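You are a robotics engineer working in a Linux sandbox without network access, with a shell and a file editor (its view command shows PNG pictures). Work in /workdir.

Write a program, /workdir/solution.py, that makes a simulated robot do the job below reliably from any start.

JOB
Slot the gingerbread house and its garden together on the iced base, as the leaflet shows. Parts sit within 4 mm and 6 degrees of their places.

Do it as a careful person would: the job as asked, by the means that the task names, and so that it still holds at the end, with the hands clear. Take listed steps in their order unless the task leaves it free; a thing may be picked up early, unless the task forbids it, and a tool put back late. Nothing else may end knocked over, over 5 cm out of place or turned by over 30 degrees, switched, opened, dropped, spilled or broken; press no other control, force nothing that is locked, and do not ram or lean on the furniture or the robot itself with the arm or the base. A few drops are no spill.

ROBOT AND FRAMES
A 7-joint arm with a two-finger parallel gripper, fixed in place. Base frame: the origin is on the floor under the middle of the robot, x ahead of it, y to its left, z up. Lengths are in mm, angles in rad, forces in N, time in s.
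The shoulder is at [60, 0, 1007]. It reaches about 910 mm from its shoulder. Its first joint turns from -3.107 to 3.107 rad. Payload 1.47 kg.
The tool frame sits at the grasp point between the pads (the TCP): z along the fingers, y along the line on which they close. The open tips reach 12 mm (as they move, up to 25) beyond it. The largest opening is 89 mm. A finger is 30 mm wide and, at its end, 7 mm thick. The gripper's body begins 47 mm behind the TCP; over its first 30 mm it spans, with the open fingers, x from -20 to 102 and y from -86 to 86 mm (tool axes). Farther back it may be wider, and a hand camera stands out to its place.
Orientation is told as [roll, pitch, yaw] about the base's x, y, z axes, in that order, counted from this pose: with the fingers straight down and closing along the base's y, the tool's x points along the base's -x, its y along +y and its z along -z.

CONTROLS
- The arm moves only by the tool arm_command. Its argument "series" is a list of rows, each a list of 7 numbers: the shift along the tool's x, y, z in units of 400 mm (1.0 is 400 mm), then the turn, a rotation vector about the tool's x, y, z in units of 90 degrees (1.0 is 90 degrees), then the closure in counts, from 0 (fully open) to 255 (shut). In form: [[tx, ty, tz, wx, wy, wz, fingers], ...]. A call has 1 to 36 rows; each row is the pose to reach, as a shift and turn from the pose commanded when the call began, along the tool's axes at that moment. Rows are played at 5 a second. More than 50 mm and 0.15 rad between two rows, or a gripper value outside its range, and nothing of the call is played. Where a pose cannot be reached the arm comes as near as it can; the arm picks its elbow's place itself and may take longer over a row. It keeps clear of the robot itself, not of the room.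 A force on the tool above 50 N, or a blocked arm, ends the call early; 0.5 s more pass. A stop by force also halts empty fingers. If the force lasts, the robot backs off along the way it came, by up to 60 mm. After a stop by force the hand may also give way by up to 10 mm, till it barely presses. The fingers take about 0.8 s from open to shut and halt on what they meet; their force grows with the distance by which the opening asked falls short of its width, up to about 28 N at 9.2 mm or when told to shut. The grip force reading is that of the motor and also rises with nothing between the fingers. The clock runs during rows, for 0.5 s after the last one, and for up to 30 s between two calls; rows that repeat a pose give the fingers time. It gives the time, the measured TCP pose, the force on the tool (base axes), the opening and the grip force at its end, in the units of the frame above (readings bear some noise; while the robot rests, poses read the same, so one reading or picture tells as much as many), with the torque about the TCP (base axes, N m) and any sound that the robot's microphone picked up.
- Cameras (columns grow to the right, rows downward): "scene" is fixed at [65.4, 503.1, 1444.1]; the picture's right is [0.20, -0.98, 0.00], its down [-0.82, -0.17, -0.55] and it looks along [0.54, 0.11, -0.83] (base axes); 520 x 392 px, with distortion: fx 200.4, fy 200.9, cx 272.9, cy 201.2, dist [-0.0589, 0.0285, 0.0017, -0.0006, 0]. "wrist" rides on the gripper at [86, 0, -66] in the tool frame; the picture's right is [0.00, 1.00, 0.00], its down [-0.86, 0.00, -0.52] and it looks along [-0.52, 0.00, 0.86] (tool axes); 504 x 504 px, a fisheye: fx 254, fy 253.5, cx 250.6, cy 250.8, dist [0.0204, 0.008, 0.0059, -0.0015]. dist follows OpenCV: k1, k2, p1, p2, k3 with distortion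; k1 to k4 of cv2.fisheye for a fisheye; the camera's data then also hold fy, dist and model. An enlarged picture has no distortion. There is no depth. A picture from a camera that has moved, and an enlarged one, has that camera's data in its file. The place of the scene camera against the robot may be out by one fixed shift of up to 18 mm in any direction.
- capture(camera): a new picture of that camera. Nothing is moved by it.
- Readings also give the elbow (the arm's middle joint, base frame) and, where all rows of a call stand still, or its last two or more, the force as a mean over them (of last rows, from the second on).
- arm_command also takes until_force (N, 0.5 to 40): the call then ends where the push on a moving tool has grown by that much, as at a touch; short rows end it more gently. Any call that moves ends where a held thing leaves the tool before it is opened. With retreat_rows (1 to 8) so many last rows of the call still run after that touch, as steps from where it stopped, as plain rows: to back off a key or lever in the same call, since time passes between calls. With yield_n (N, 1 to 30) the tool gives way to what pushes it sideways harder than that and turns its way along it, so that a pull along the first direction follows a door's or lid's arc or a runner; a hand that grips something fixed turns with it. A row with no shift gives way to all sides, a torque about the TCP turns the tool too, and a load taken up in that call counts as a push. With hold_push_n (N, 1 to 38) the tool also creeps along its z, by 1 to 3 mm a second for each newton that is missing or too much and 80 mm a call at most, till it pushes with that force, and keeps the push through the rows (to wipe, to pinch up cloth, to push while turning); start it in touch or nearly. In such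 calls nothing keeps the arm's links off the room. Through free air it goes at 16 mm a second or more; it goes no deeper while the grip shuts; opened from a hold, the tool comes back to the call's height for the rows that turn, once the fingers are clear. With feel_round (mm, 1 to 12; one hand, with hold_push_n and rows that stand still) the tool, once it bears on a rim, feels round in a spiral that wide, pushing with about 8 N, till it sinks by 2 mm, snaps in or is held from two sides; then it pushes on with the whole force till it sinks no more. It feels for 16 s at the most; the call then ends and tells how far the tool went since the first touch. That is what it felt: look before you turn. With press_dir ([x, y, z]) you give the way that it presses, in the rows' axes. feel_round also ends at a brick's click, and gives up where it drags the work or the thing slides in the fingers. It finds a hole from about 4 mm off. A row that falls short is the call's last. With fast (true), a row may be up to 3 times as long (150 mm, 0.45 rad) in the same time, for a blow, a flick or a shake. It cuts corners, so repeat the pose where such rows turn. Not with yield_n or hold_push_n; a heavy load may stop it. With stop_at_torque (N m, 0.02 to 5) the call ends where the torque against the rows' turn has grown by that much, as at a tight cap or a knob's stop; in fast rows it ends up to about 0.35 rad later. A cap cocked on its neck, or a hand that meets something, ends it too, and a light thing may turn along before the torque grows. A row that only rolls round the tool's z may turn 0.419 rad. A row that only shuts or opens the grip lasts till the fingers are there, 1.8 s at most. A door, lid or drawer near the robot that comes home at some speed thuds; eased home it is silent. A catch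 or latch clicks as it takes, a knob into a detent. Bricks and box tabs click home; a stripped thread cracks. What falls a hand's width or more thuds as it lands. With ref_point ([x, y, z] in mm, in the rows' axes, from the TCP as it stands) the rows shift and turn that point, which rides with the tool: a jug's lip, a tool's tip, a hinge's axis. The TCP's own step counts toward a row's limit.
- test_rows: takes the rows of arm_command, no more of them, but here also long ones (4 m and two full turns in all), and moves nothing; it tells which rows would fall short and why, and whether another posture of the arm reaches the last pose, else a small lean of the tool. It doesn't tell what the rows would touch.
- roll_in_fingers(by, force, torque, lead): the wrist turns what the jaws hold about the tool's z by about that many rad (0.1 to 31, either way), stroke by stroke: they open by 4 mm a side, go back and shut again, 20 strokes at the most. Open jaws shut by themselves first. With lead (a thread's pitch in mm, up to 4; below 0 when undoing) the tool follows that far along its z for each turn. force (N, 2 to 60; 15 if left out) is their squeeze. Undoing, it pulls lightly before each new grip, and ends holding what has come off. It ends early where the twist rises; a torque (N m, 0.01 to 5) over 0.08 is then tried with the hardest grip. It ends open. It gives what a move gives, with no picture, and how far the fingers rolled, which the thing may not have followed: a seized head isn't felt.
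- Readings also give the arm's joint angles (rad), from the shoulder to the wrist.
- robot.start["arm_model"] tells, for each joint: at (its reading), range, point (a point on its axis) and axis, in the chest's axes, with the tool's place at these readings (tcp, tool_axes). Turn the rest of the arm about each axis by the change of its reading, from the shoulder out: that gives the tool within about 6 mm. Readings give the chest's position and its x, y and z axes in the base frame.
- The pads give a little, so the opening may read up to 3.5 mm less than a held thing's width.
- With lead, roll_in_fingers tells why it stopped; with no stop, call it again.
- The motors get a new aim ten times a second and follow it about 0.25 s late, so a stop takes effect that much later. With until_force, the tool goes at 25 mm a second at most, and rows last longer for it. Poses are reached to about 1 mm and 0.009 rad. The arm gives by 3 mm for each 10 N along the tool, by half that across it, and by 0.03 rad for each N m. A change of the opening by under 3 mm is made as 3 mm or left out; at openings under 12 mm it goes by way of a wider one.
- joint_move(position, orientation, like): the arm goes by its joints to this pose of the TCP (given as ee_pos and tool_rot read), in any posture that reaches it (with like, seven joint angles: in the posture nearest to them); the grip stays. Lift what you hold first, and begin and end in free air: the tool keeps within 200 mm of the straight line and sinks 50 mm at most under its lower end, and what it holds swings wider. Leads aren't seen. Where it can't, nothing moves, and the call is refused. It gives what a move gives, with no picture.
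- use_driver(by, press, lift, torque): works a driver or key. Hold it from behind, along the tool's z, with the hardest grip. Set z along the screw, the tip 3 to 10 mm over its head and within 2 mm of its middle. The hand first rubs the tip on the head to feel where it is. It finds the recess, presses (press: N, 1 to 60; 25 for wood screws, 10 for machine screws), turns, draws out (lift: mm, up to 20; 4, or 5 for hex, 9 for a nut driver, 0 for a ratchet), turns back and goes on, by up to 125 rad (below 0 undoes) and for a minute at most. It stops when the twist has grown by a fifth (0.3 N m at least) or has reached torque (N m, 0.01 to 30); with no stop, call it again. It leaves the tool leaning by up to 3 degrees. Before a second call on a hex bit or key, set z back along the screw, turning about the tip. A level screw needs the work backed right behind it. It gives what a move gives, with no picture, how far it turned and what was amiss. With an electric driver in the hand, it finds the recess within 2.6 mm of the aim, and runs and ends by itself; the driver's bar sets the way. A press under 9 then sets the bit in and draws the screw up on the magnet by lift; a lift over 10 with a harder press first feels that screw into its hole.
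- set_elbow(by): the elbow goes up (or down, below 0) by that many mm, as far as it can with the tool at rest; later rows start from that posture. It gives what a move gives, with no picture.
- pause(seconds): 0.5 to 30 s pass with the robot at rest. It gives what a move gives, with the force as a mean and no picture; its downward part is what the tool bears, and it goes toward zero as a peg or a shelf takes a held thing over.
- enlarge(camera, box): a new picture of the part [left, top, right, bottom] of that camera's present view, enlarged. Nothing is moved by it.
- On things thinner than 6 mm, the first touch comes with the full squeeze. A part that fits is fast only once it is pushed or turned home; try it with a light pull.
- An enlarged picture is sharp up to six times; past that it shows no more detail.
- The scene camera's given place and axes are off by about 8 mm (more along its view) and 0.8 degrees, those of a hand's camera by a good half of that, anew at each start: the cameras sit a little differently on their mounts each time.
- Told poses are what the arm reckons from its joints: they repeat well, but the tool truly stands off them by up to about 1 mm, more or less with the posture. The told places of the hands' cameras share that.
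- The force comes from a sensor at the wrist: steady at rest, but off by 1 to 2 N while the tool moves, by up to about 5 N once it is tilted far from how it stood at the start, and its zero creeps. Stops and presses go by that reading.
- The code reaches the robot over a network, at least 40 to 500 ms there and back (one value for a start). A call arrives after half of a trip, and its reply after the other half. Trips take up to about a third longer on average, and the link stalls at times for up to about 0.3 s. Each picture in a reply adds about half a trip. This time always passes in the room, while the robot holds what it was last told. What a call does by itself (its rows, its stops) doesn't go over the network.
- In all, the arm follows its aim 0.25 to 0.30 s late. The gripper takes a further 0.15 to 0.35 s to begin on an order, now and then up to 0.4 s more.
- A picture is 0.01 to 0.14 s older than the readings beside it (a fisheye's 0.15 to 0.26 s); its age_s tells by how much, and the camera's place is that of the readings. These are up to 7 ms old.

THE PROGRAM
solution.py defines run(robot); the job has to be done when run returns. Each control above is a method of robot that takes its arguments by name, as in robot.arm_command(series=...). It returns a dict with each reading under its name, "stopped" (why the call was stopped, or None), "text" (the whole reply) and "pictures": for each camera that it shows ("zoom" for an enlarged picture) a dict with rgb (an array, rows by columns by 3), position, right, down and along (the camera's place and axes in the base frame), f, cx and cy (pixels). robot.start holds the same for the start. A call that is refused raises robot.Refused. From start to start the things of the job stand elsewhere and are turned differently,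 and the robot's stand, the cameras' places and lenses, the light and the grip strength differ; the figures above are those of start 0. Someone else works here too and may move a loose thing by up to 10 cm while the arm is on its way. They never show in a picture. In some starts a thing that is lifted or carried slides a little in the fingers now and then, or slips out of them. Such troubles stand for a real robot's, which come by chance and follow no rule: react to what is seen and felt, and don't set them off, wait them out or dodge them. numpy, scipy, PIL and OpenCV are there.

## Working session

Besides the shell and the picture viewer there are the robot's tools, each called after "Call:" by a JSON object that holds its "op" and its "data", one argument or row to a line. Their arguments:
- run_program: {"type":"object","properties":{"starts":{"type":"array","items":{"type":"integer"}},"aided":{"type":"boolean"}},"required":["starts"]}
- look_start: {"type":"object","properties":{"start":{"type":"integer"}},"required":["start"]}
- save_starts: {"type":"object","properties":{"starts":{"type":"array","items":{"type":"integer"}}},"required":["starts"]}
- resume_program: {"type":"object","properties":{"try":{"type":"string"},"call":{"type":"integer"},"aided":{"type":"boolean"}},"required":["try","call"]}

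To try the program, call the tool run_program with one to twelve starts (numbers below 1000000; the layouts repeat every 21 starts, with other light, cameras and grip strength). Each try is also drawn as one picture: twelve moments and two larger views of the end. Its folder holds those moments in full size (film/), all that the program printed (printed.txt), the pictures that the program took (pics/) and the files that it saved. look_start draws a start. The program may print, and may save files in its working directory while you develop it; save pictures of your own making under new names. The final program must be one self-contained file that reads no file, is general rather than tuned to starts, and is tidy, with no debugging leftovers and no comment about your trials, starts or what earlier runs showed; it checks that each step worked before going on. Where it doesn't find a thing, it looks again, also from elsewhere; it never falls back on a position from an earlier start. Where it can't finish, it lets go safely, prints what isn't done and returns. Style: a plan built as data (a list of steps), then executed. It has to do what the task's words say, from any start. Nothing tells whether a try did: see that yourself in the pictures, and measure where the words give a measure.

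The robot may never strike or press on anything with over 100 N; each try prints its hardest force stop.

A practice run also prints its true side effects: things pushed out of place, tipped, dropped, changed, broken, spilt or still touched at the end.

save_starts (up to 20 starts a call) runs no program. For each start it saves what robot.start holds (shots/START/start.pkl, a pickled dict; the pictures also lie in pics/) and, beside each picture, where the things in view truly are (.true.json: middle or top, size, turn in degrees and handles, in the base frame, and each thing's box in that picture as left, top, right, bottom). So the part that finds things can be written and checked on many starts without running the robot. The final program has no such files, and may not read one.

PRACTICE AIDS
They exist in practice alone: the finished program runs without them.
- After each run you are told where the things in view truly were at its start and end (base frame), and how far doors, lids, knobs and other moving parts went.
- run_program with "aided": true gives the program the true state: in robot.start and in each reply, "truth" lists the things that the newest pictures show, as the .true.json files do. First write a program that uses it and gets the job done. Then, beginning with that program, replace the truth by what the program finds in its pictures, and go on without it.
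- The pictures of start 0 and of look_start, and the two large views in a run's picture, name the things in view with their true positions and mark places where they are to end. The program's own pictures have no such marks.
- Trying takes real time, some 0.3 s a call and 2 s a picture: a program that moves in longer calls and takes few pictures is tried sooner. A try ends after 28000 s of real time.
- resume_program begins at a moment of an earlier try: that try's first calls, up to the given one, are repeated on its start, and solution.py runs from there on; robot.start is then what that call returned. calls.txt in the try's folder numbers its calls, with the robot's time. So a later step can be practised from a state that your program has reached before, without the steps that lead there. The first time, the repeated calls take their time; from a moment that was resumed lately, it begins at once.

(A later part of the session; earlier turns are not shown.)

View /workdir/v/a.png

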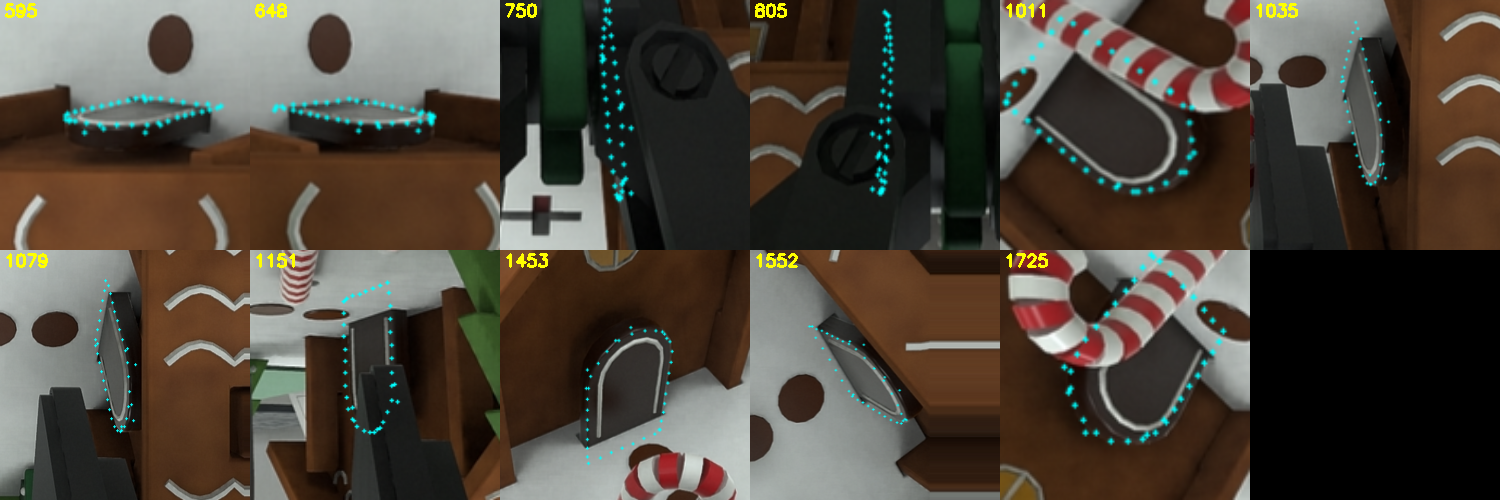

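```bash
cd /workdir && wc -l src/*.py && cat src/00_head.py src/10_solids.py src/20_shapes.py
```

```text
   115 src/00_head.py
   184 src/10_solids.py
   115 src/20_shapes.py
   120 src/30_views.py
   148 src/40_fit.py
   226 src/45_search.py
   215 src/50_arm.py
   180 src/60_plan.py
   209 src/65_grips.py
   486 src/70_scene.py
   130 src/75_insert.py
   218 src/80_build.py
  2346 total
"""Builds the gingerbread house and its garden on the iced base, in the leaflet's order.

Every thing is known by its shape. It is found by its colours, and its pose is then measured by
fitting its outline to the pictures. Lengths are in mm, angles in rad, poses are 4 x 4 matrices.
"""

from collections import namedtuple
from contextlib import suppress
from functools import lru_cache
from itertools import product

import cv2
import numpy as np
from scipy.ndimage import (gaussian_filter, gaussian_filter1d, grey_opening, maximum_filter, minimum_filter,
                           uniform_filter, uniform_filter1d)
from scipy.spatial.transform import Rotation
from scipy.special import expit

X, Y, Z = np.eye(3)
DEG = np.pi / 180


# ---------------------------------------------------------------------------------------------
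# Poses
# ---------------------------------------------------------------------------------------------

def unit(v):
    v = np.asarray(v, float)
    return v / (np.linalg.norm(v, axis=-1, keepdims=True) + 1e-12)


def pose(rotation=np.eye(3), position=(0, 0, 0)):
    T = np.eye(4)
    T[:3, :3], T[:3, 3] = rotation, position
    return T


def shift(x=0.0, y=0.0, z=0.0):
    return pose(position=(x, y, z))


def turn(axis, angle):
    return pose(Rotation.from_rotvec(np.multiply(axis, angle)).as_matrix())


def spot(x, y, z=0.0, yaw=0.0):
    return shift(x, y, z) @ turn(Z, yaw)


def inverse(T):
    return pose(T[:3, :3].T, -T[:3, :3].T @ T[:3, 3])


def twist(step):
    """The pose given by a shift and a rotation vector."""
    return pose(Rotation.from_rotvec(step[3:]).as_matrix(), step[:3])


def between(A, B):
    """The shift and the rotation vector from A to B, in A's axes."""
    T = inverse(A) @ B
    return np.r_[T[:3, 3], Rotation.from_matrix(T[:3, :3]).as_rotvec()]


def apart(A, B):
    """The distance and the angle between two poses."""
    step = between(A, B)
    return np.linalg.norm(step[:3]), np.linalg.norm(step[3:])


def carry(T, points):
    return np.asarray(points, float) @ T[:3, :3].T + T[:3, 3]


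def bearing(v):
    return np.arctan2(v[1], v[0])


def wrap(angle):
    return (angle + np.pi) % (2 * np.pi) - np.pi


def ramp(value, low, high):
    return np.clip((value - low) / (high - low), 0, 1)


class Frame:
    """A pose that rides on another one."""

    def __init__(self, local, parent=None):
        self.local, self.parent = local, parent

    @property
    def pose(self):
        return self.local if self.parent is None else self.parent.pose @ self.local

    @property
    def position(self):
        return self.pose[:3, 3]

    def put(self, T, parent=None):
        self.local, self.parent = (T if parent is None else inverse(parent.pose) @ T), parent

    def rides_on(self, frame):
        return self is frame or (self.parent is not None and self.parent.rides_on(frame))


class Body(Frame):
    """A thing of known shape."""

    def __init__(self, name, shape, local, parent=None):
        super().__init__(local, parent)
        self.name, self.shape = name, shape


# ---------------------------------------------------------------------------------------------
# Solids
# ---------------------------------------------------------------------------------------------

Edges = namedtuple("Edges", "points tangents left right colours")


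class Region:
    """The signed distance to a flat outline with holes."""

    def __init__(self, outline, holes=()):
        outline = np.array(outline, float)
        self.cell = max(0.2, np.ptp(outline, axis=0).max() / 700)
        self.low, self.high = outline.min(0) - 20, outline.max(0) + 20
        mask = np.zeros(np.ceil((self.high - self.low) / self.cell).astype(int)[::-1] + 1, np.uint8)
        for fill, loop in [(1, outline)] + [(0, hole) for hole in holes]:
            corners = np.round((np.array(loop) - self.low) / self.cell * 16).astype(np.int32)
            cv2.fillPoly(mask, [corners], fill, shift=4)
        outside, inside = (cv2.distanceTransform(m, cv2.DIST_L2, 0) for m in (1 - mask, mask))
        self.field = (outside - inside) * self.cell

    def distance(self, u, v):
        near_u, near_v = np.clip(u, self.low[0], self.high[0]), np.clip(v, self.low[1], self.high[1])
        column = ((near_u - self.low[0]) / self.cell + 0.5).astype(int)
        row = ((near_v - self.low[1]) / self.cell + 0.5).astype(int)
        return self.field[row, column] + np.hypot(u - near_u, v - near_v)


def loft_edges(rings, colours, spacing, caps=None):
    """Points along the edges of the skin over a stack of rings, with the normals on both sides."""
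    onward = np.roll(rings, -1, 1)
    faces = unit(np.cross(onward[:-1] - rings[1:], onward[1:] - rings[:-1]))
    if caps is None:
        caps = unit([-np.cross(rings[0], onward[0]).sum(0), np.cross(rings[-1], onward[-1]).sum(0)])
    bands = np.concatenate([np.broadcast_to(caps[0], faces[:1].shape), faces,
                            np.broadcast_to(caps[1], faces[:1].shape)])
    colours = np.broadcast_to(colours, len(rings))[:, None].repeat(rings.shape[1], 1)
    around, along = (rings, onward, bands[:-1], bands[1:]), (rings[:-1], rings[1:], np.roll(faces, 1, 1), faces)
    start, end, left, right = (np.r_[a.reshape(-1, 3), b.reshape(-1, 3)] for a, b in zip(around, along))
    colours = np.r_[colours.ravel(), colours[:-1].ravel()]
    counts = np.ceil(np.linalg.norm(end - start, axis=1) / spacing).astype(int)
    edge = np.repeat(np.arange(len(counts)), counts)
    share = (np.arange(len(edge)) - (np.cumsum(counts) - counts)[edge] + 0.5) / counts[edge]
    points = start[edge] + share[:, None] * (end - start)[edge]
    return Edges(points, unit(end - start)[edge], left[edge], right[edge], colours[edge])


def joined(edge_sets):
    return Edges(*(np.concatenate(field) for field in zip(*edge_sets)))


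def counterclockwise(loop):
    loop = np.array(loop, float)
    onward = np.roll(loop, -1, 0)
    return loop if (loop[:, 0] * onward[:, 1] - loop[:, 1] * onward[:, 0]).sum() > 0 else loop[::-1]


class Solid:
    """A piece of a shape: its edges, and the signed distance to it."""

    def __init__(self, colour, edges, field, frame, low, high):
        self.colour, self.field, self.frame, self.back = colour, field, frame, inverse(frame)
        self.low, self.high = np.array(low, float), np.array(high, float)
        self.corners = carry(frame, list(product(*zip(low, high))))
        self.edges = Edges(carry(frame, edges.points), *(v @ frame[:3, :3].T for v in edges[1:4]), edges.colours)

    def distance(self, points, cap):
        points = carry(self.back, points)
        near = ((points > self.low - cap) & (points < self.high + cap)).all(-1)
        distance = np.full(near.shape, float(cap))
        distance[near] = np.minimum(self.field(points[near]), cap)
        return distance

    def hit(self, origin, rays, margin):
        """How far each ray goes till it comes within the margin of the solid."""
        origin, rays = carry(self.back, origin), rays @ self.frame[:3, :3] + 1e-9
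        a, b = (self.low - margin - origin) / rays, (self.high + margin - origin) / rays
        enter, leave = np.maximum(np.minimum(a, b).max(1), 0), np.maximum(a, b).min(1)
        depth, through = np.full(len(rays), np.inf), np.flatnonzero(leave > enter)
        if len(through):
            steps = np.linspace(enter[through], leave[through], 40, axis=1)
            inside = self.field(origin + steps[..., None] * rays[through, None]) < margin
            depth[through] = np.where(inside, steps, np.inf).min(1)
        return depth


def prism(colour, outline, bottom, top, holes=(), frame=np.eye(4), spacing=1.5, rims_only=False):
    """An outline drawn out along z. With rims_only it is known by the rims of its top face alone."""
    region = Region(outline, holes)

    def field(p):
        across, along = region.distance(p[..., 0], p[..., 1]), np.maximum(bottom - p[..., 2], p[..., 2] - top)
        return np.hypot(np.maximum(across, 0), np.maximum(along, 0)) + np.minimum(np.maximum(across, along), 0)

    loops = [counterclockwise(outline)] + [counterclockwise(hole)[::-1] for hole in holes]
    rings = [np.array([np.c_[loop, np.full(len(loop), z)] for z in (bottom, top)]) for loop in loops]
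    edges = joined(loft_edges(ring, colour, spacing, (-Z, Z)) for ring in rings)
    if rims_only:
        edges = Edges(*(column[edges.right[:, 2] > 0.9] for column in edges))
        edges = edges._replace(left=0.01 * edges.left - Z)
    return Solid(colour, edges, field, frame, [*loops[0].min(0), bottom], [*loops[0].max(0), top])


def lathe(colour, profile, frame=np.eye(4), sides=24, spacing=2.0):
    """The solid swept by a profile of (radius, height), listed from the bottom up."""
    region = Region(mirrored(profile))
    rings = np.array([np.c_[circle(r, count=sides), np.full(sides, z)] for r, z in profile])
    return Solid(colour, loft_edges(rings, colour, spacing),
                 lambda p: region.distance(np.hypot(p[..., 0], p[..., 1]), p[..., 2]),
                 frame, rings.min((0, 1)), rings.max((0, 1)))


def circle(radius, x=0.0, y=0.0, count=24, first=0.0, last=None):
    angles = np.linspace(0, 2 * np.pi, count, endpoint=False) if last is None else np.linspace(first, last, count)
    return np.c_[x + radius * np.cos(angles), y + radius * np.sin(angles)]


def rectangle(length, width, x=0.0, y=0.0, corner=0.0):
    return np.concatenate([
        circle(corner, x + sx * (length / 2 - corner), y + sy * (width / 2 - corner),
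               5 if corner else 1, k * np.pi / 2, (k + 1) * np.pi / 2)
        for k, (sx, sy) in enumerate([(1, 1), (-1, 1), (-1, -1), (1, -1)])])


def mirrored(half):
    """The whole outline from its right half, listed from the bottom up."""
    half = np.array(half, float)
    return np.r_[half, half[half[:, 0] > 0][::-1] * (-1, 1)]


class Shape:
    """A union of solids.

    gloss: how much its edges count even where their colour is off
    clarity: the share of its outline that pictures bring out
    """

    def __init__(self, *solids, gloss=0.0, clarity=1.0):
        self.solids, self.gloss, self.clarity = solids, gloss, clarity
        self.low = np.min([solid.corners.min(0) for solid in solids], 0)
        self.high = np.max([solid.corners.max(0) for solid in solids], 0)
        self.centre, self.radius = (self.low + self.high) / 2, np.linalg.norm(self.high - self.low) / 2
        edges = joined(solid.edges for solid in solids)
        on_skin = np.abs(self.distance(edges.points)) < 0.7
        self.edges = Edges(*(field[on_skin] for field in edges))
        _, sparse = np.unique(np.round(self.edges.points / 3), axis=0, return_index=True)
        self.points = self.edges.points[sparse]

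    def distance(self, points, cap=3.0):
        """The signed distance of the points, told up to the cap."""
        near = ((points > self.low - cap) & (points < self.high + cap)).all(-1)
        distance = np.full(near.shape, float(cap))
        if near.any():
            distance[near] = np.min([solid.distance(points[near], cap) for solid in self.solids], 0)
        return distance


def carry_many(poses, points):
    return points @ poses[:, :3, :3].transpose(0, 2, 1) + poses[:, None, :3, 3]


def stood(shape, T):
    """The pose of a shape, turned as T, with its middle over the origin and its lowest point at z = 0."""
    points = carry(T, shape.edges.points)
    return shift(*-carry(T, shape.centre)[:2], -points[:, 2].min()) @ T


def clearance(shape, poses, bodies, cap):
    """The least distance from the bodies of a shape at each of the poses, told up to the cap."""
    poses = np.reshape(poses, (-1, 4, 4))
    least = np.full(len(poses), float(cap))
    for body in bodies:
        there = inverse(body.pose) @ poses
        back = np.linalg.inv(there)
        near = least > -1
        for one, other, placed in ((shape, body.shape, there), (body.shape, shape, back)):
            corners = carry_many(placed, np.array(list(product(*zip(one.low, one.high)))))
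            near &= ((corners.min(1) < other.high + cap) & (corners.max(1) > other.low - cap)).all(1)
        for one, other, placed in ((shape, body.shape, there), (body.shape, shape, back)):
            if near.any():
                least[near] = np.minimum(least[near], other.distance(carry_many(placed[near], one.points), cap).min(1))
    return least


# ---------------------------------------------------------------------------------------------
# The kit, and the hand
# ---------------------------------------------------------------------------------------------

BROWN, CHOCOLATE, DARK_GREEN, LIGHT_GREEN, RED, WHITE, MINT, ORANGE, INK, PLAIN = range(10)
BLACK = CHOCOLATE

THICK = 6.0
PLAY = 1.2
BOARD = 20.0
DEPTH = 9.0
STOCK_DEPTH = 11.0
SLOPE = 40 * DEG
UPRIGHT = turn(X, np.pi / 2)
SIDEWAYS = pose(np.c_[Y, Z, X])


def plate(colour, half):
    """A flat part that stands on the origin, along x."""
    return Shape(prism(colour, mirrored(half), -THICK / 2, THICK / 2, frame=UPRIGHT))


def slot(length, x, y):
    return rectangle(length + 1.6, THICK + PLAY, x, y)


def slot_across(length, x, y):
    return rectangle(THICK + PLAY, length + 1.6, x, y)


def iced_base():
    holes = [slot(30, 0, -12), circle(12.25, -112, 70), slot(120, 0, 0), slot(120, 0, 80)]
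    for side in (-1, 1):
        holes += [slot_across(112, 45 * side, 40), slot(70, 78 * side, -94), circle(4.5, 34 * side, -58),
                  slot(30, 102 * side, -35), slot_across(30, 102 * side, -35)]
    return Shape(prism(WHITE, rectangle(268, 218, corner=15), -DEPTH, 0, holes, spacing=2, rims_only=True),
                 prism(PLAIN, rectangle(280, 230), -BOARD - 1, -DEPTH, spacing=5),
                 *(prism(BROWN, circle(8, 0, -32 - 21 * k), -0.5, 0.3) for k in range(4)))


def parts_rack():
    holes = [slot(30, 0, -235)] + [slot(length, side * x, y) for side in (-1, 1) for length, x, y in (
        (120, 66, 0), (112, 66, -60), (30, 34, -120), (30, 100, -120), (70, 66, -180))]
    outline = rectangle(272, 300, 0, -115, 12)
    return Shape(prism(WHITE, outline, -STOCK_DEPTH, 0, holes, spacing=3, rims_only=True),
                 prism(PLAIN, outline, -BOARD, -STOCK_DEPTH, spacing=8))


def candy_cane():
    shaft = [(3.7, z) for z in np.linspace(0, 53, 14)]
    solids = [lathe(PLAIN, shaft[::13], sides=16)]
    solids += [lathe(RED, shaft[k:k + 2], sides=16, spacing=1.1) for k in range(1, 13, 2)]
    crook = np.r_[circle(9, 9, 53, 8, np.pi, 0), [(18, 49)]]
    for colour, start, end in zip([RED, WHITE] * 4, crook, crook[1:]):
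        frame = shift(start[0], 0, start[1]) @ turn(Y, np.arctan2(*(end - start)))
        solids.append(lathe(colour, [(4, 0), (4, np.linalg.norm(end - start))], frame, 16, 1.1))
    return Shape(*solids, clarity=0.55)


def sugar_snowman():
    return Shape(
        lathe(WHITE, [(11.5, 0), (11.5, 10), (14, 12.5), (15, 16.5), (14.2, 21.5), (12, 26), (9.5, 29)]),
        lathe(RED, [(10.2, 29), (10.8, 30.5), (10.2, 32)]),
        lathe(WHITE, [(9, 32), (10.6, 35), (11, 38), (10.4, 41.5), (8.5, 45)]),
        lathe(CHOCOLATE, [(11.7, 45), (11.7, 47)]),
        lathe(CHOCOLATE, [(7, 47), (7, 57)]),
        lathe(ORANGE, [(1.3, 10), (1.3, 15)], shift(z=38) @ UPRIGHT, 12, 0.7), gloss=0.7)


TREE = [(15, 0), (15, 12), (27, 12), (16.7, 31), (22.7, 31), (12.3, 49), (17.4, 49)]
WALL = plate(BROWN, [(56, 0), (56, 62), (45, 62), (43.6, 59), (43.6, 31), (36.4, 31), (36.4, 59), (35, 62)])
GABLE = plate(BROWN, [(40, 0), (41.4, 3), (41.4, 32), (48.6, 32), (48.6, 3), (50, 0), (60, 0), (60, 58), (40.2, 74.6),
                      (45.3, 80.6), (46, 83.9), (38.3, 90.3), (35, 89.2), (30.2, 83), (0, 108.3)])
DOOR = plate(CHOCOLATE, np.r_[[(15, 0)], circle(15, 0, 34, 5, 0, np.pi / 2).round(6)])
FENCE = plate(BROWN, [(35, 0), (35, 29.6), (28, 36.4), (21, 29.5), (14, 36.4), (7, 29.5), (0, 36.4)])
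DARK_TREE = plate(DARK_GREEN, TREE + [(6.7, 66), (5, 66), (3.6, 63), (3.6, 33)])
LIGHT_TREE = plate(LIGHT_GREEN, [(3.6, 34.6), (3.6, 3), (5, 0)] + TREE + [(0, 76)])
ROOF = Shape(prism(BROWN, rectangle(90, 124), 0, THICK, [rectangle(16, 8.4, 0, y) for y in (-40, 40)]),
             lathe(RED, [(9, 6), (9, 16), (7.5, 20.5), (4.5, 23), (0.5, 24)]))
CHIMNEY = Shape(prism(BROWN, mirrored([(0, 11.5), (14.8, 0), (14.8, 38)]), -13, 13, frame=UPRIGHT),
                prism(WHITE, rectangle(31.4, 27.2, corner=1.5), 38, 40))
CANE = candy_cane()
SNOWMAN = sugar_snowman()
BASE = iced_base()
RACK = parts_rack()
TRAY = Shape(prism(MINT, rectangle(271, 300, 0, -68, 12), -BOARD, 0, spacing=3, rims_only=True))
LEANING = turn(X, 60 * DEG)
LEAFLET = Shape(prism(PLAIN, rectangle(430, 305, 0, 150), -4, 4, frame=LEANING, spacing=4),
                prism(PLAIN, rectangle(430, 150, 0, 75), 0, 3, spacing=8))
TABLE = Shape(prism(PLAIN, rectangle(3000, 3000), -40, 0, spacing=3000))


def fingertip(opening):
    return np.interp(opening, [22, 47, 70, 89], [25, 23.5, 19, 12])


@lru_cache(maxsize=None)
def hand(opening):
    """The gripper, the hand camera and the wrist, in the tool frame."""
    pad, tip = opening / 2, fingertip(opening)
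    knuckle = np.interp(opening, [0, 22, 47, 89], [53, 62, 73, 86])
    solids = [prism(BLACK, mirrored([(22, -45), (26, -52), (38, -110), (38, -165)]), -54, 54, frame=UPRIGHT, spacing=3),
              prism(BLACK, rectangle(24, 30, -47), -125, -82, spacing=3),
              lathe(BLACK, [(46, -300), (46, -165)], spacing=6)]
    for side in (-1, 1):
        links = [(pad + 1, tip - 40), (pad + 16, tip - 38), (pad + 22, tip - 44), (knuckle - 6, tip - 62),
                 (knuckle, tip - 68), (knuckle, tip - 80), (pad + 1, tip - 80)]
        solids += [prism(BLACK, rectangle(30, 7, 0, side * (pad + 3.5)), tip - 40, tip, spacing=3),
                   prism(BLACK, rectangle(20, 7, 0, side * (pad + 10.5)), tip - 45, tip - 8, spacing=3),
                   prism(BLACK, np.multiply(links, (side, 1)), -18, 18, frame=SIDEWAYS, spacing=3)]
    camera = prism(BLACK, [(30, -135), (30, -100), (74, -66), (100, -62), (111, -75), (111, -110)], -18, 18,
                   frame=UPRIGHT, spacing=3)
    return Shape(*solids), Shape(*solids, camera)
```

```bash
cd /workdir && cat src/30_views.py src/40_fit.py
```

```text
# ---------------------------------------------------------------------------------------------
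# Pictures
# ---------------------------------------------------------------------------------------------

def likeness(colour, pixels):
    """How much white-balanced pixels, with white near 1, look like one of the kit's colours."""
    top, bottom = pixels.max(-1), pixels.min(-1)
    red, green, blue = np.moveaxis(pixels, -1, 0)
    hue = np.arctan2(np.sqrt(3) * (green - blue), 2 * red - green - blue) / DEG
    strength = (top - bottom) / (top + 0.05)

    def tinted(low, high, least, soft=5):
        return ramp(hue, low - soft, low) * ramp(-hue, -high - soft, -high) * ramp(strength, 0.6 * least, least)

    if colour == BROWN:
        return tinted(13, 36, 0.33)
    if colour == ORANGE:
        return tinted(20, 45, 0.5)
    if colour == RED:
        return tinted(-14, 6, 0.4)
    if colour == LIGHT_GREEN:
        return tinted(72, 108, 0.35, 8)
    if colour == DARK_GREEN:
        return tinted(120, 160, 0.45, 8)
    if colour == MINT:
        return tinted(115, 165, 0.13, 12) * ramp(-strength, -0.55, -0.42) * ramp(top, 0.2, 0.35)
    if colour == CHOCOLATE:
        return ramp(-top, -0.5, -0.35)
    return ramp(-strength, -0.2, -0.1) * ramp(top, 0.35, 0.55)


class Camera(Frame):
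    """Where a camera sits, and the gains that take out its colour cast."""

    def __init__(self, local):
        super().__init__(local)
        self.gains = np.ones(3)


def told_pose(picture):
    axes = np.c_[picture["right"], picture["down"], picture["along"]]
    return pose(Rotation.from_matrix(axes).as_matrix(), picture["position"])


class View:
    """A picture, with the camera that took it, what carried that camera, and the hand as it was."""

    def __init__(self, picture, camera, carrier, hand_body):
        self.picture, self.camera, self.carrier, self.hand = picture, camera, carrier, hand_body
        self.height, self.width = picture["rgb"].shape[:2]
        self.focus = np.array([picture["f"], picture.get("fy", picture["f"])])
        self.middle = np.array([picture["cx"], picture["cy"]])
        self.balance()

    def balance(self):
        pixels = self.picture["rgb"] * self.camera.gains
        self.pixels = (pixels / max(np.percentile(pixels.min(-1), 85), 110)).astype(np.float32)

    @property
    def pose(self):
        return self.carrier.pose @ self.camera.local

    def project(self, points):
        x, y, z = np.moveaxis(carry(inverse(self.pose), points), -1, 0)
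        model, k = self.picture.get("model"), self.picture.get("dist")
        if model == "fisheye":
            radius = np.hypot(x, y) + 1e-9
            angle = np.arctan2(radius, z)
            bent = angle * np.polyval([k[3], k[2], k[1], k[0], 1], np.minimum(angle, 1.5) ** 2) / radius
            a, b = x * bent, y * bent
        else:
            a, b = x / np.maximum(z, 1e-3), y / np.maximum(z, 1e-3)
        if model == "radial":
            square = np.minimum(a * a + b * b, 9)
            bent = np.maximum(np.polyval([k[4], k[1], k[0], 1], square), 0.8)
            a, b = (a * bent + 2 * k[2] * a * b + k[3] * (square + 2 * a * a),
                    b * bent + 2 * k[3] * a * b + k[2] * (square + 2 * b * b))
        return np.stack([a, b], -1) * self.focus + self.middle

    def shows(self, places, border=2.0):
        inside = ((places > border) & (places < np.array([self.width, self.height]) - 1 - border)).all(-1)
        if self.picture.get("model") == "fisheye":
            inside &= np.linalg.norm(places - self.middle, axis=-1) < 275
        return inside

    def sample(self, places, image=None):
        places = np.clip(places, -10, 1000).astype(np.float32)
        return cv2.remap(self.pixels if image is None else image, places[..., 0], places[..., 1],
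                         cv2.INTER_LINEAR, borderMode=cv2.BORDER_REPLICATE)

    def cover(self, bodies, margin=0.0):
        """The pixels that the bodies may cover."""
        mask = np.zeros((self.height, self.width), np.uint8)
        eye = inverse(self.pose)
        for body in bodies:
            for solid in body.shape.solids:
                points = carry(body.pose, solid.edges.points)
                seen = carry(eye, points)
                points = points[unit(seen)[:, 2] > 0.15]
                if len(points) > 2:
                    hull = cv2.convexHull(np.clip(self.project(points), -5000, 5000).astype(np.int32))
                    width = np.clip(2 * margin * self.focus[0] / np.linalg.norm(seen, axis=1).mean(), 1, 80)
                    cv2.fillConvexPoly(mask, hull, 1)
                    cv2.polylines(mask, [hull], True, 1, int(width))
        return mask

    def trace(self, points, bodies):
        """How far the rays to the points go, and the colour of what they meet."""
        origin = self.pose[:3, 3]
        rays = unit(points - origin)
        depth, colour = np.full(len(rays), np.inf), np.full(len(rays), -1)
        for body in list(bodies) + [self.hand]:
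            T = body.pose
            for solid in body.shape.solids:
                hit = solid.hit(carry(inverse(T), origin), rays @ T[:3, :3], 1.5 if body is self.hand else 0)
                colour[hit < depth] = solid.colour
                depth = np.minimum(depth, hit)
        return depth, colour


# ---------------------------------------------------------------------------------------------
# Measuring poses by fitting outlines to pictures
# ---------------------------------------------------------------------------------------------

def freedom(shifts, degrees):
    """How far a frame may be off, along and about its own axes."""
    return np.r_[np.broadcast_to(shifts, 3), np.broadcast_to(degrees, 3) * DEG] + 1e-6


class Outline:
    """The part of a body's outline that a view should show, and where the picture has it.

    A bright ground eats into an outline and a dark one adds to it: it has grown by that many mm.
    """

    def __init__(self, view, body, scenery, growth):
        self.view, self.body, self.growth = view, body, growth
        T, edges, eye = body.pose, body.shape.edges, view.pose[:3, 3]
        rays = unit(edges.points - carry(inverse(T), eye))
        left, right = (edges.left * rays).sum(1), (edges.right * rays).sum(1)
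        across = np.cross(edges.tangents, rays)
        keep = (left * right < 0) & (np.linalg.norm(across, axis=1) > 0.25) & (edges.colours != PLAIN)
        keep &= view.shows(view.project(carry(T, edges.points)), 6)
        outward = unit(across * np.sign((across * (edges.left + edges.right)).sum(1))[:, None])[keep]
        points, colours = edges.points[keep], edges.colours[keep]
        distance = np.linalg.norm(carry(T, points) - eye, axis=1)
        depth, behind = view.trace(carry(T, points + 0.8 * outward), scenery)
        clear = (depth > distance - 1) & ((behind != colours) | (colours == WHITE))
        depth, _ = view.trace(carry(T, points - 0.8 * outward), [b for b in scenery if b is not body])
        clear &= depth > distance - 1
        self.points, self.outward, self.colours = points[clear], outward[clear], colours[clear]
        self.tangents = edges.tangents[keep][clear]
        self.places = self.normals = self.scales = self.weights = None

    def search(self, reach):
        """Looks for each edge point in the picture, up to reach mm to either side."""
        view, T, points = self.view, self.body.pose, self.points + self.growth * self.outward
        places = view.project(carry(T, points))
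        along = unit(view.project(carry(T, points + 0.1 * self.tangents)) - places)
        normals = along[:, ::-1] * (1, -1)
        scales = ((view.project(carry(T, points + 0.1 * self.outward)) - places) * normals).sum(1) / 0.1
        normals, scales = normals * np.sign(scales)[:, None], np.abs(scales)
        span = np.clip(reach * scales, 1.5, 70)
        offsets = np.arange(-np.ceil(span.max()) - 6, np.ceil(span.max()) + 6.1, 0.5)
        line = places[:, None] + offsets[:, None] * normals[:, None]
        profile = sum(view.sample(line + k * along[:, None]) for k in (-1, 0, 1)) / 3
        slope = np.linalg.norm(gaussian_filter1d(profile, 1.6, axis=1, order=1), axis=2)
        like = np.zeros(slope.shape)
        for colour in np.unique(self.colours):
            like[self.colours == colour] = likeness(colour, profile[self.colours == colour])
        brightness = profile.min(2)
        inner = np.where((offsets < 0) & (offsets > -span[:, None] - 6), brightness, 0).max(1, keepdims=True)
        like *= np.where(self.colours[:, None] == WHITE, ramp(brightness / (inner + 0.01), 0.65, 0.85), 1)
        like = uniform_filter1d(like, 4, axis=1)
        peak = (slope >= np.roll(slope, 1, 1)) & (slope > np.roll(slope, -1, 1))
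        border = np.maximum(np.roll(like, 5, 1) * (1 - np.roll(like, -6, 1)), self.body.shape.gloss)
        score = peak * ramp(slope, 0.008, 0.05) * border
        score *= (np.abs(offsets) <= span[:, None]) * view.shows(line, 3)
        best = np.argmax(score * (1 - 0.6 * (offsets / span[:, None]) ** 2), 1).clip(1, len(offsets) - 2)
        rows = np.arange(len(best))
        before, at, after = (slope[rows, best + k] for k in (-1, 0, 1))
        found = offsets[best] + 0.25 * np.clip((before - after) / (before - 2 * at + after - 1e-9), -1, 1)
        self.places, self.normals, self.scales = places + found[:, None] * normals, normals, scales + 1e-6
        self.weights = ramp(score[rows, best], 0.08, 0.5)

    def misses(self):
        """By how many pixels each edge point misses, and how that changes as the point shifts."""
        points = carry(self.body.pose, self.points + self.growth * self.outward)
        places = self.view.project(points + np.r_[np.zeros((1, 3)), 0.01 * np.eye(3)][:, None])
        offsets = ((places - self.places) * self.normals).sum(2)
        return points, offsets[0], (offsets[1:] - offsets[0]).T / 0.01

    def matched(self):
        return self.weights * (np.abs(self.misses()[1]) < 0.6 + 0.45 * self.scales)


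class Fit:
    """Moves the free frames till the bodies' outlines lie on the edges in the views.

    An edge has no say in a shift that hardly moves it, such as a shift along a plate seen edge on.
    """

    FAINT, GROWTH = 0.12, 0.15

    def __init__(self, views, bodies, free, scenery, reach, priors=None):
        self.free, self.before = free, {frame: frame.local for frame in free}
        self.priors = self.before | (priors or {})
        self.outlines, self.information = [], None
        reaches = [reach * 0.55 ** k for k in range(8) if reach * 0.55 ** k > 0.8] + [0.7, 0.7]
        for k, reach in enumerate(reaches):
            if k % 2 == 0:
                growths = {(outline.view, outline.body): outline.growth for outline in self.outlines}
                outlines = [Outline(*pair, scenery, growths.get(pair, 0)) for pair in product(views, bodies)]
                self.outlines = [outline for outline in outlines if len(outline.points) > 3]
            for outline in self.outlines:
                outline.search(reach)
            for tolerance in (0.6, 0.3, 0.2, 0.15):
                self.improve(reach * tolerance)

    def improve(self, tolerance):
        frames, growths = list(self.free), [outline.growth for outline in self.outlines]
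        stiffness = np.concatenate([self.free[frame] for frame in frames] + [[self.GROWTH] * len(growths)]) ** -2
        information = np.diag(stiffness)
        pull = stiffness * np.concatenate([between(self.priors[frame], frame.local) for frame in frames] + [growths])
        for outline, which in zip(self.outlines, np.eye(len(growths))):
            points, misses, slopes = outline.misses()
            rates = np.zeros((len(points), len(frames), 6))
            for k, frame in enumerate(frames):
                view = outline.view
                sign = outline.body.rides_on(frame) - (view.carrier.rides_on(frame) or frame is view.camera)
                if sign:
                    T = view.pose if frame is view.camera else frame.pose
                    own = slopes @ T[:3, :3]
                    own *= np.abs(unit(own)) > self.FAINT
                    rates[:, k] = sign * np.c_[own, np.cross(carry(inverse(T), points), own)]
            rates = np.c_[rates.reshape(len(points), -1), np.outer(outline.scales, which)]
            weights = outline.weights / (1 + (misses / (0.3 + tolerance * outline.scales)) ** 2) ** 2
            weights = weights / (0.7 + 0.2 * outline.scales) ** 2
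            information += rates.T @ (weights[:, None] * rates)
            pull += rates.T @ (weights * misses)
        steps, grown = np.split(np.linalg.solve(information, -pull), [6 * len(frames)])
        for frame, step in zip(frames, steps.reshape(-1, 6)):
            frame.local = frame.local @ twist(step)
        for outline, step in zip(self.outlines, grown):
            outline.growth = np.clip(outline.growth + step, -0.7, 0.4)
        self.information = information

    def undo(self, frames=None):
        for frame in self.free if frames is None else frames:
            frame.local = self.before[frame]

    def support(self, body, view=None):
        """How many of the body's edge points were found in their place, and what share that is."""
        matches = [outline.matched() for outline in self.outlines
                   if outline.body is body and view in (None, outline.view)]
        matches = np.concatenate(matches + [[0]])
        return matches.sum(), matches.mean() / body.shape.clarity

    def finds(self, body):
        found, share = self.support(body)
        return found >= 15 and share >= 0.4

    def spread(self, frame):
        """How far off the frame may still be."""
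        k = 6 * list(self.free).index(frame)
        return np.sqrt(np.diag(np.linalg.inv(self.information))[k:k + 6])
```

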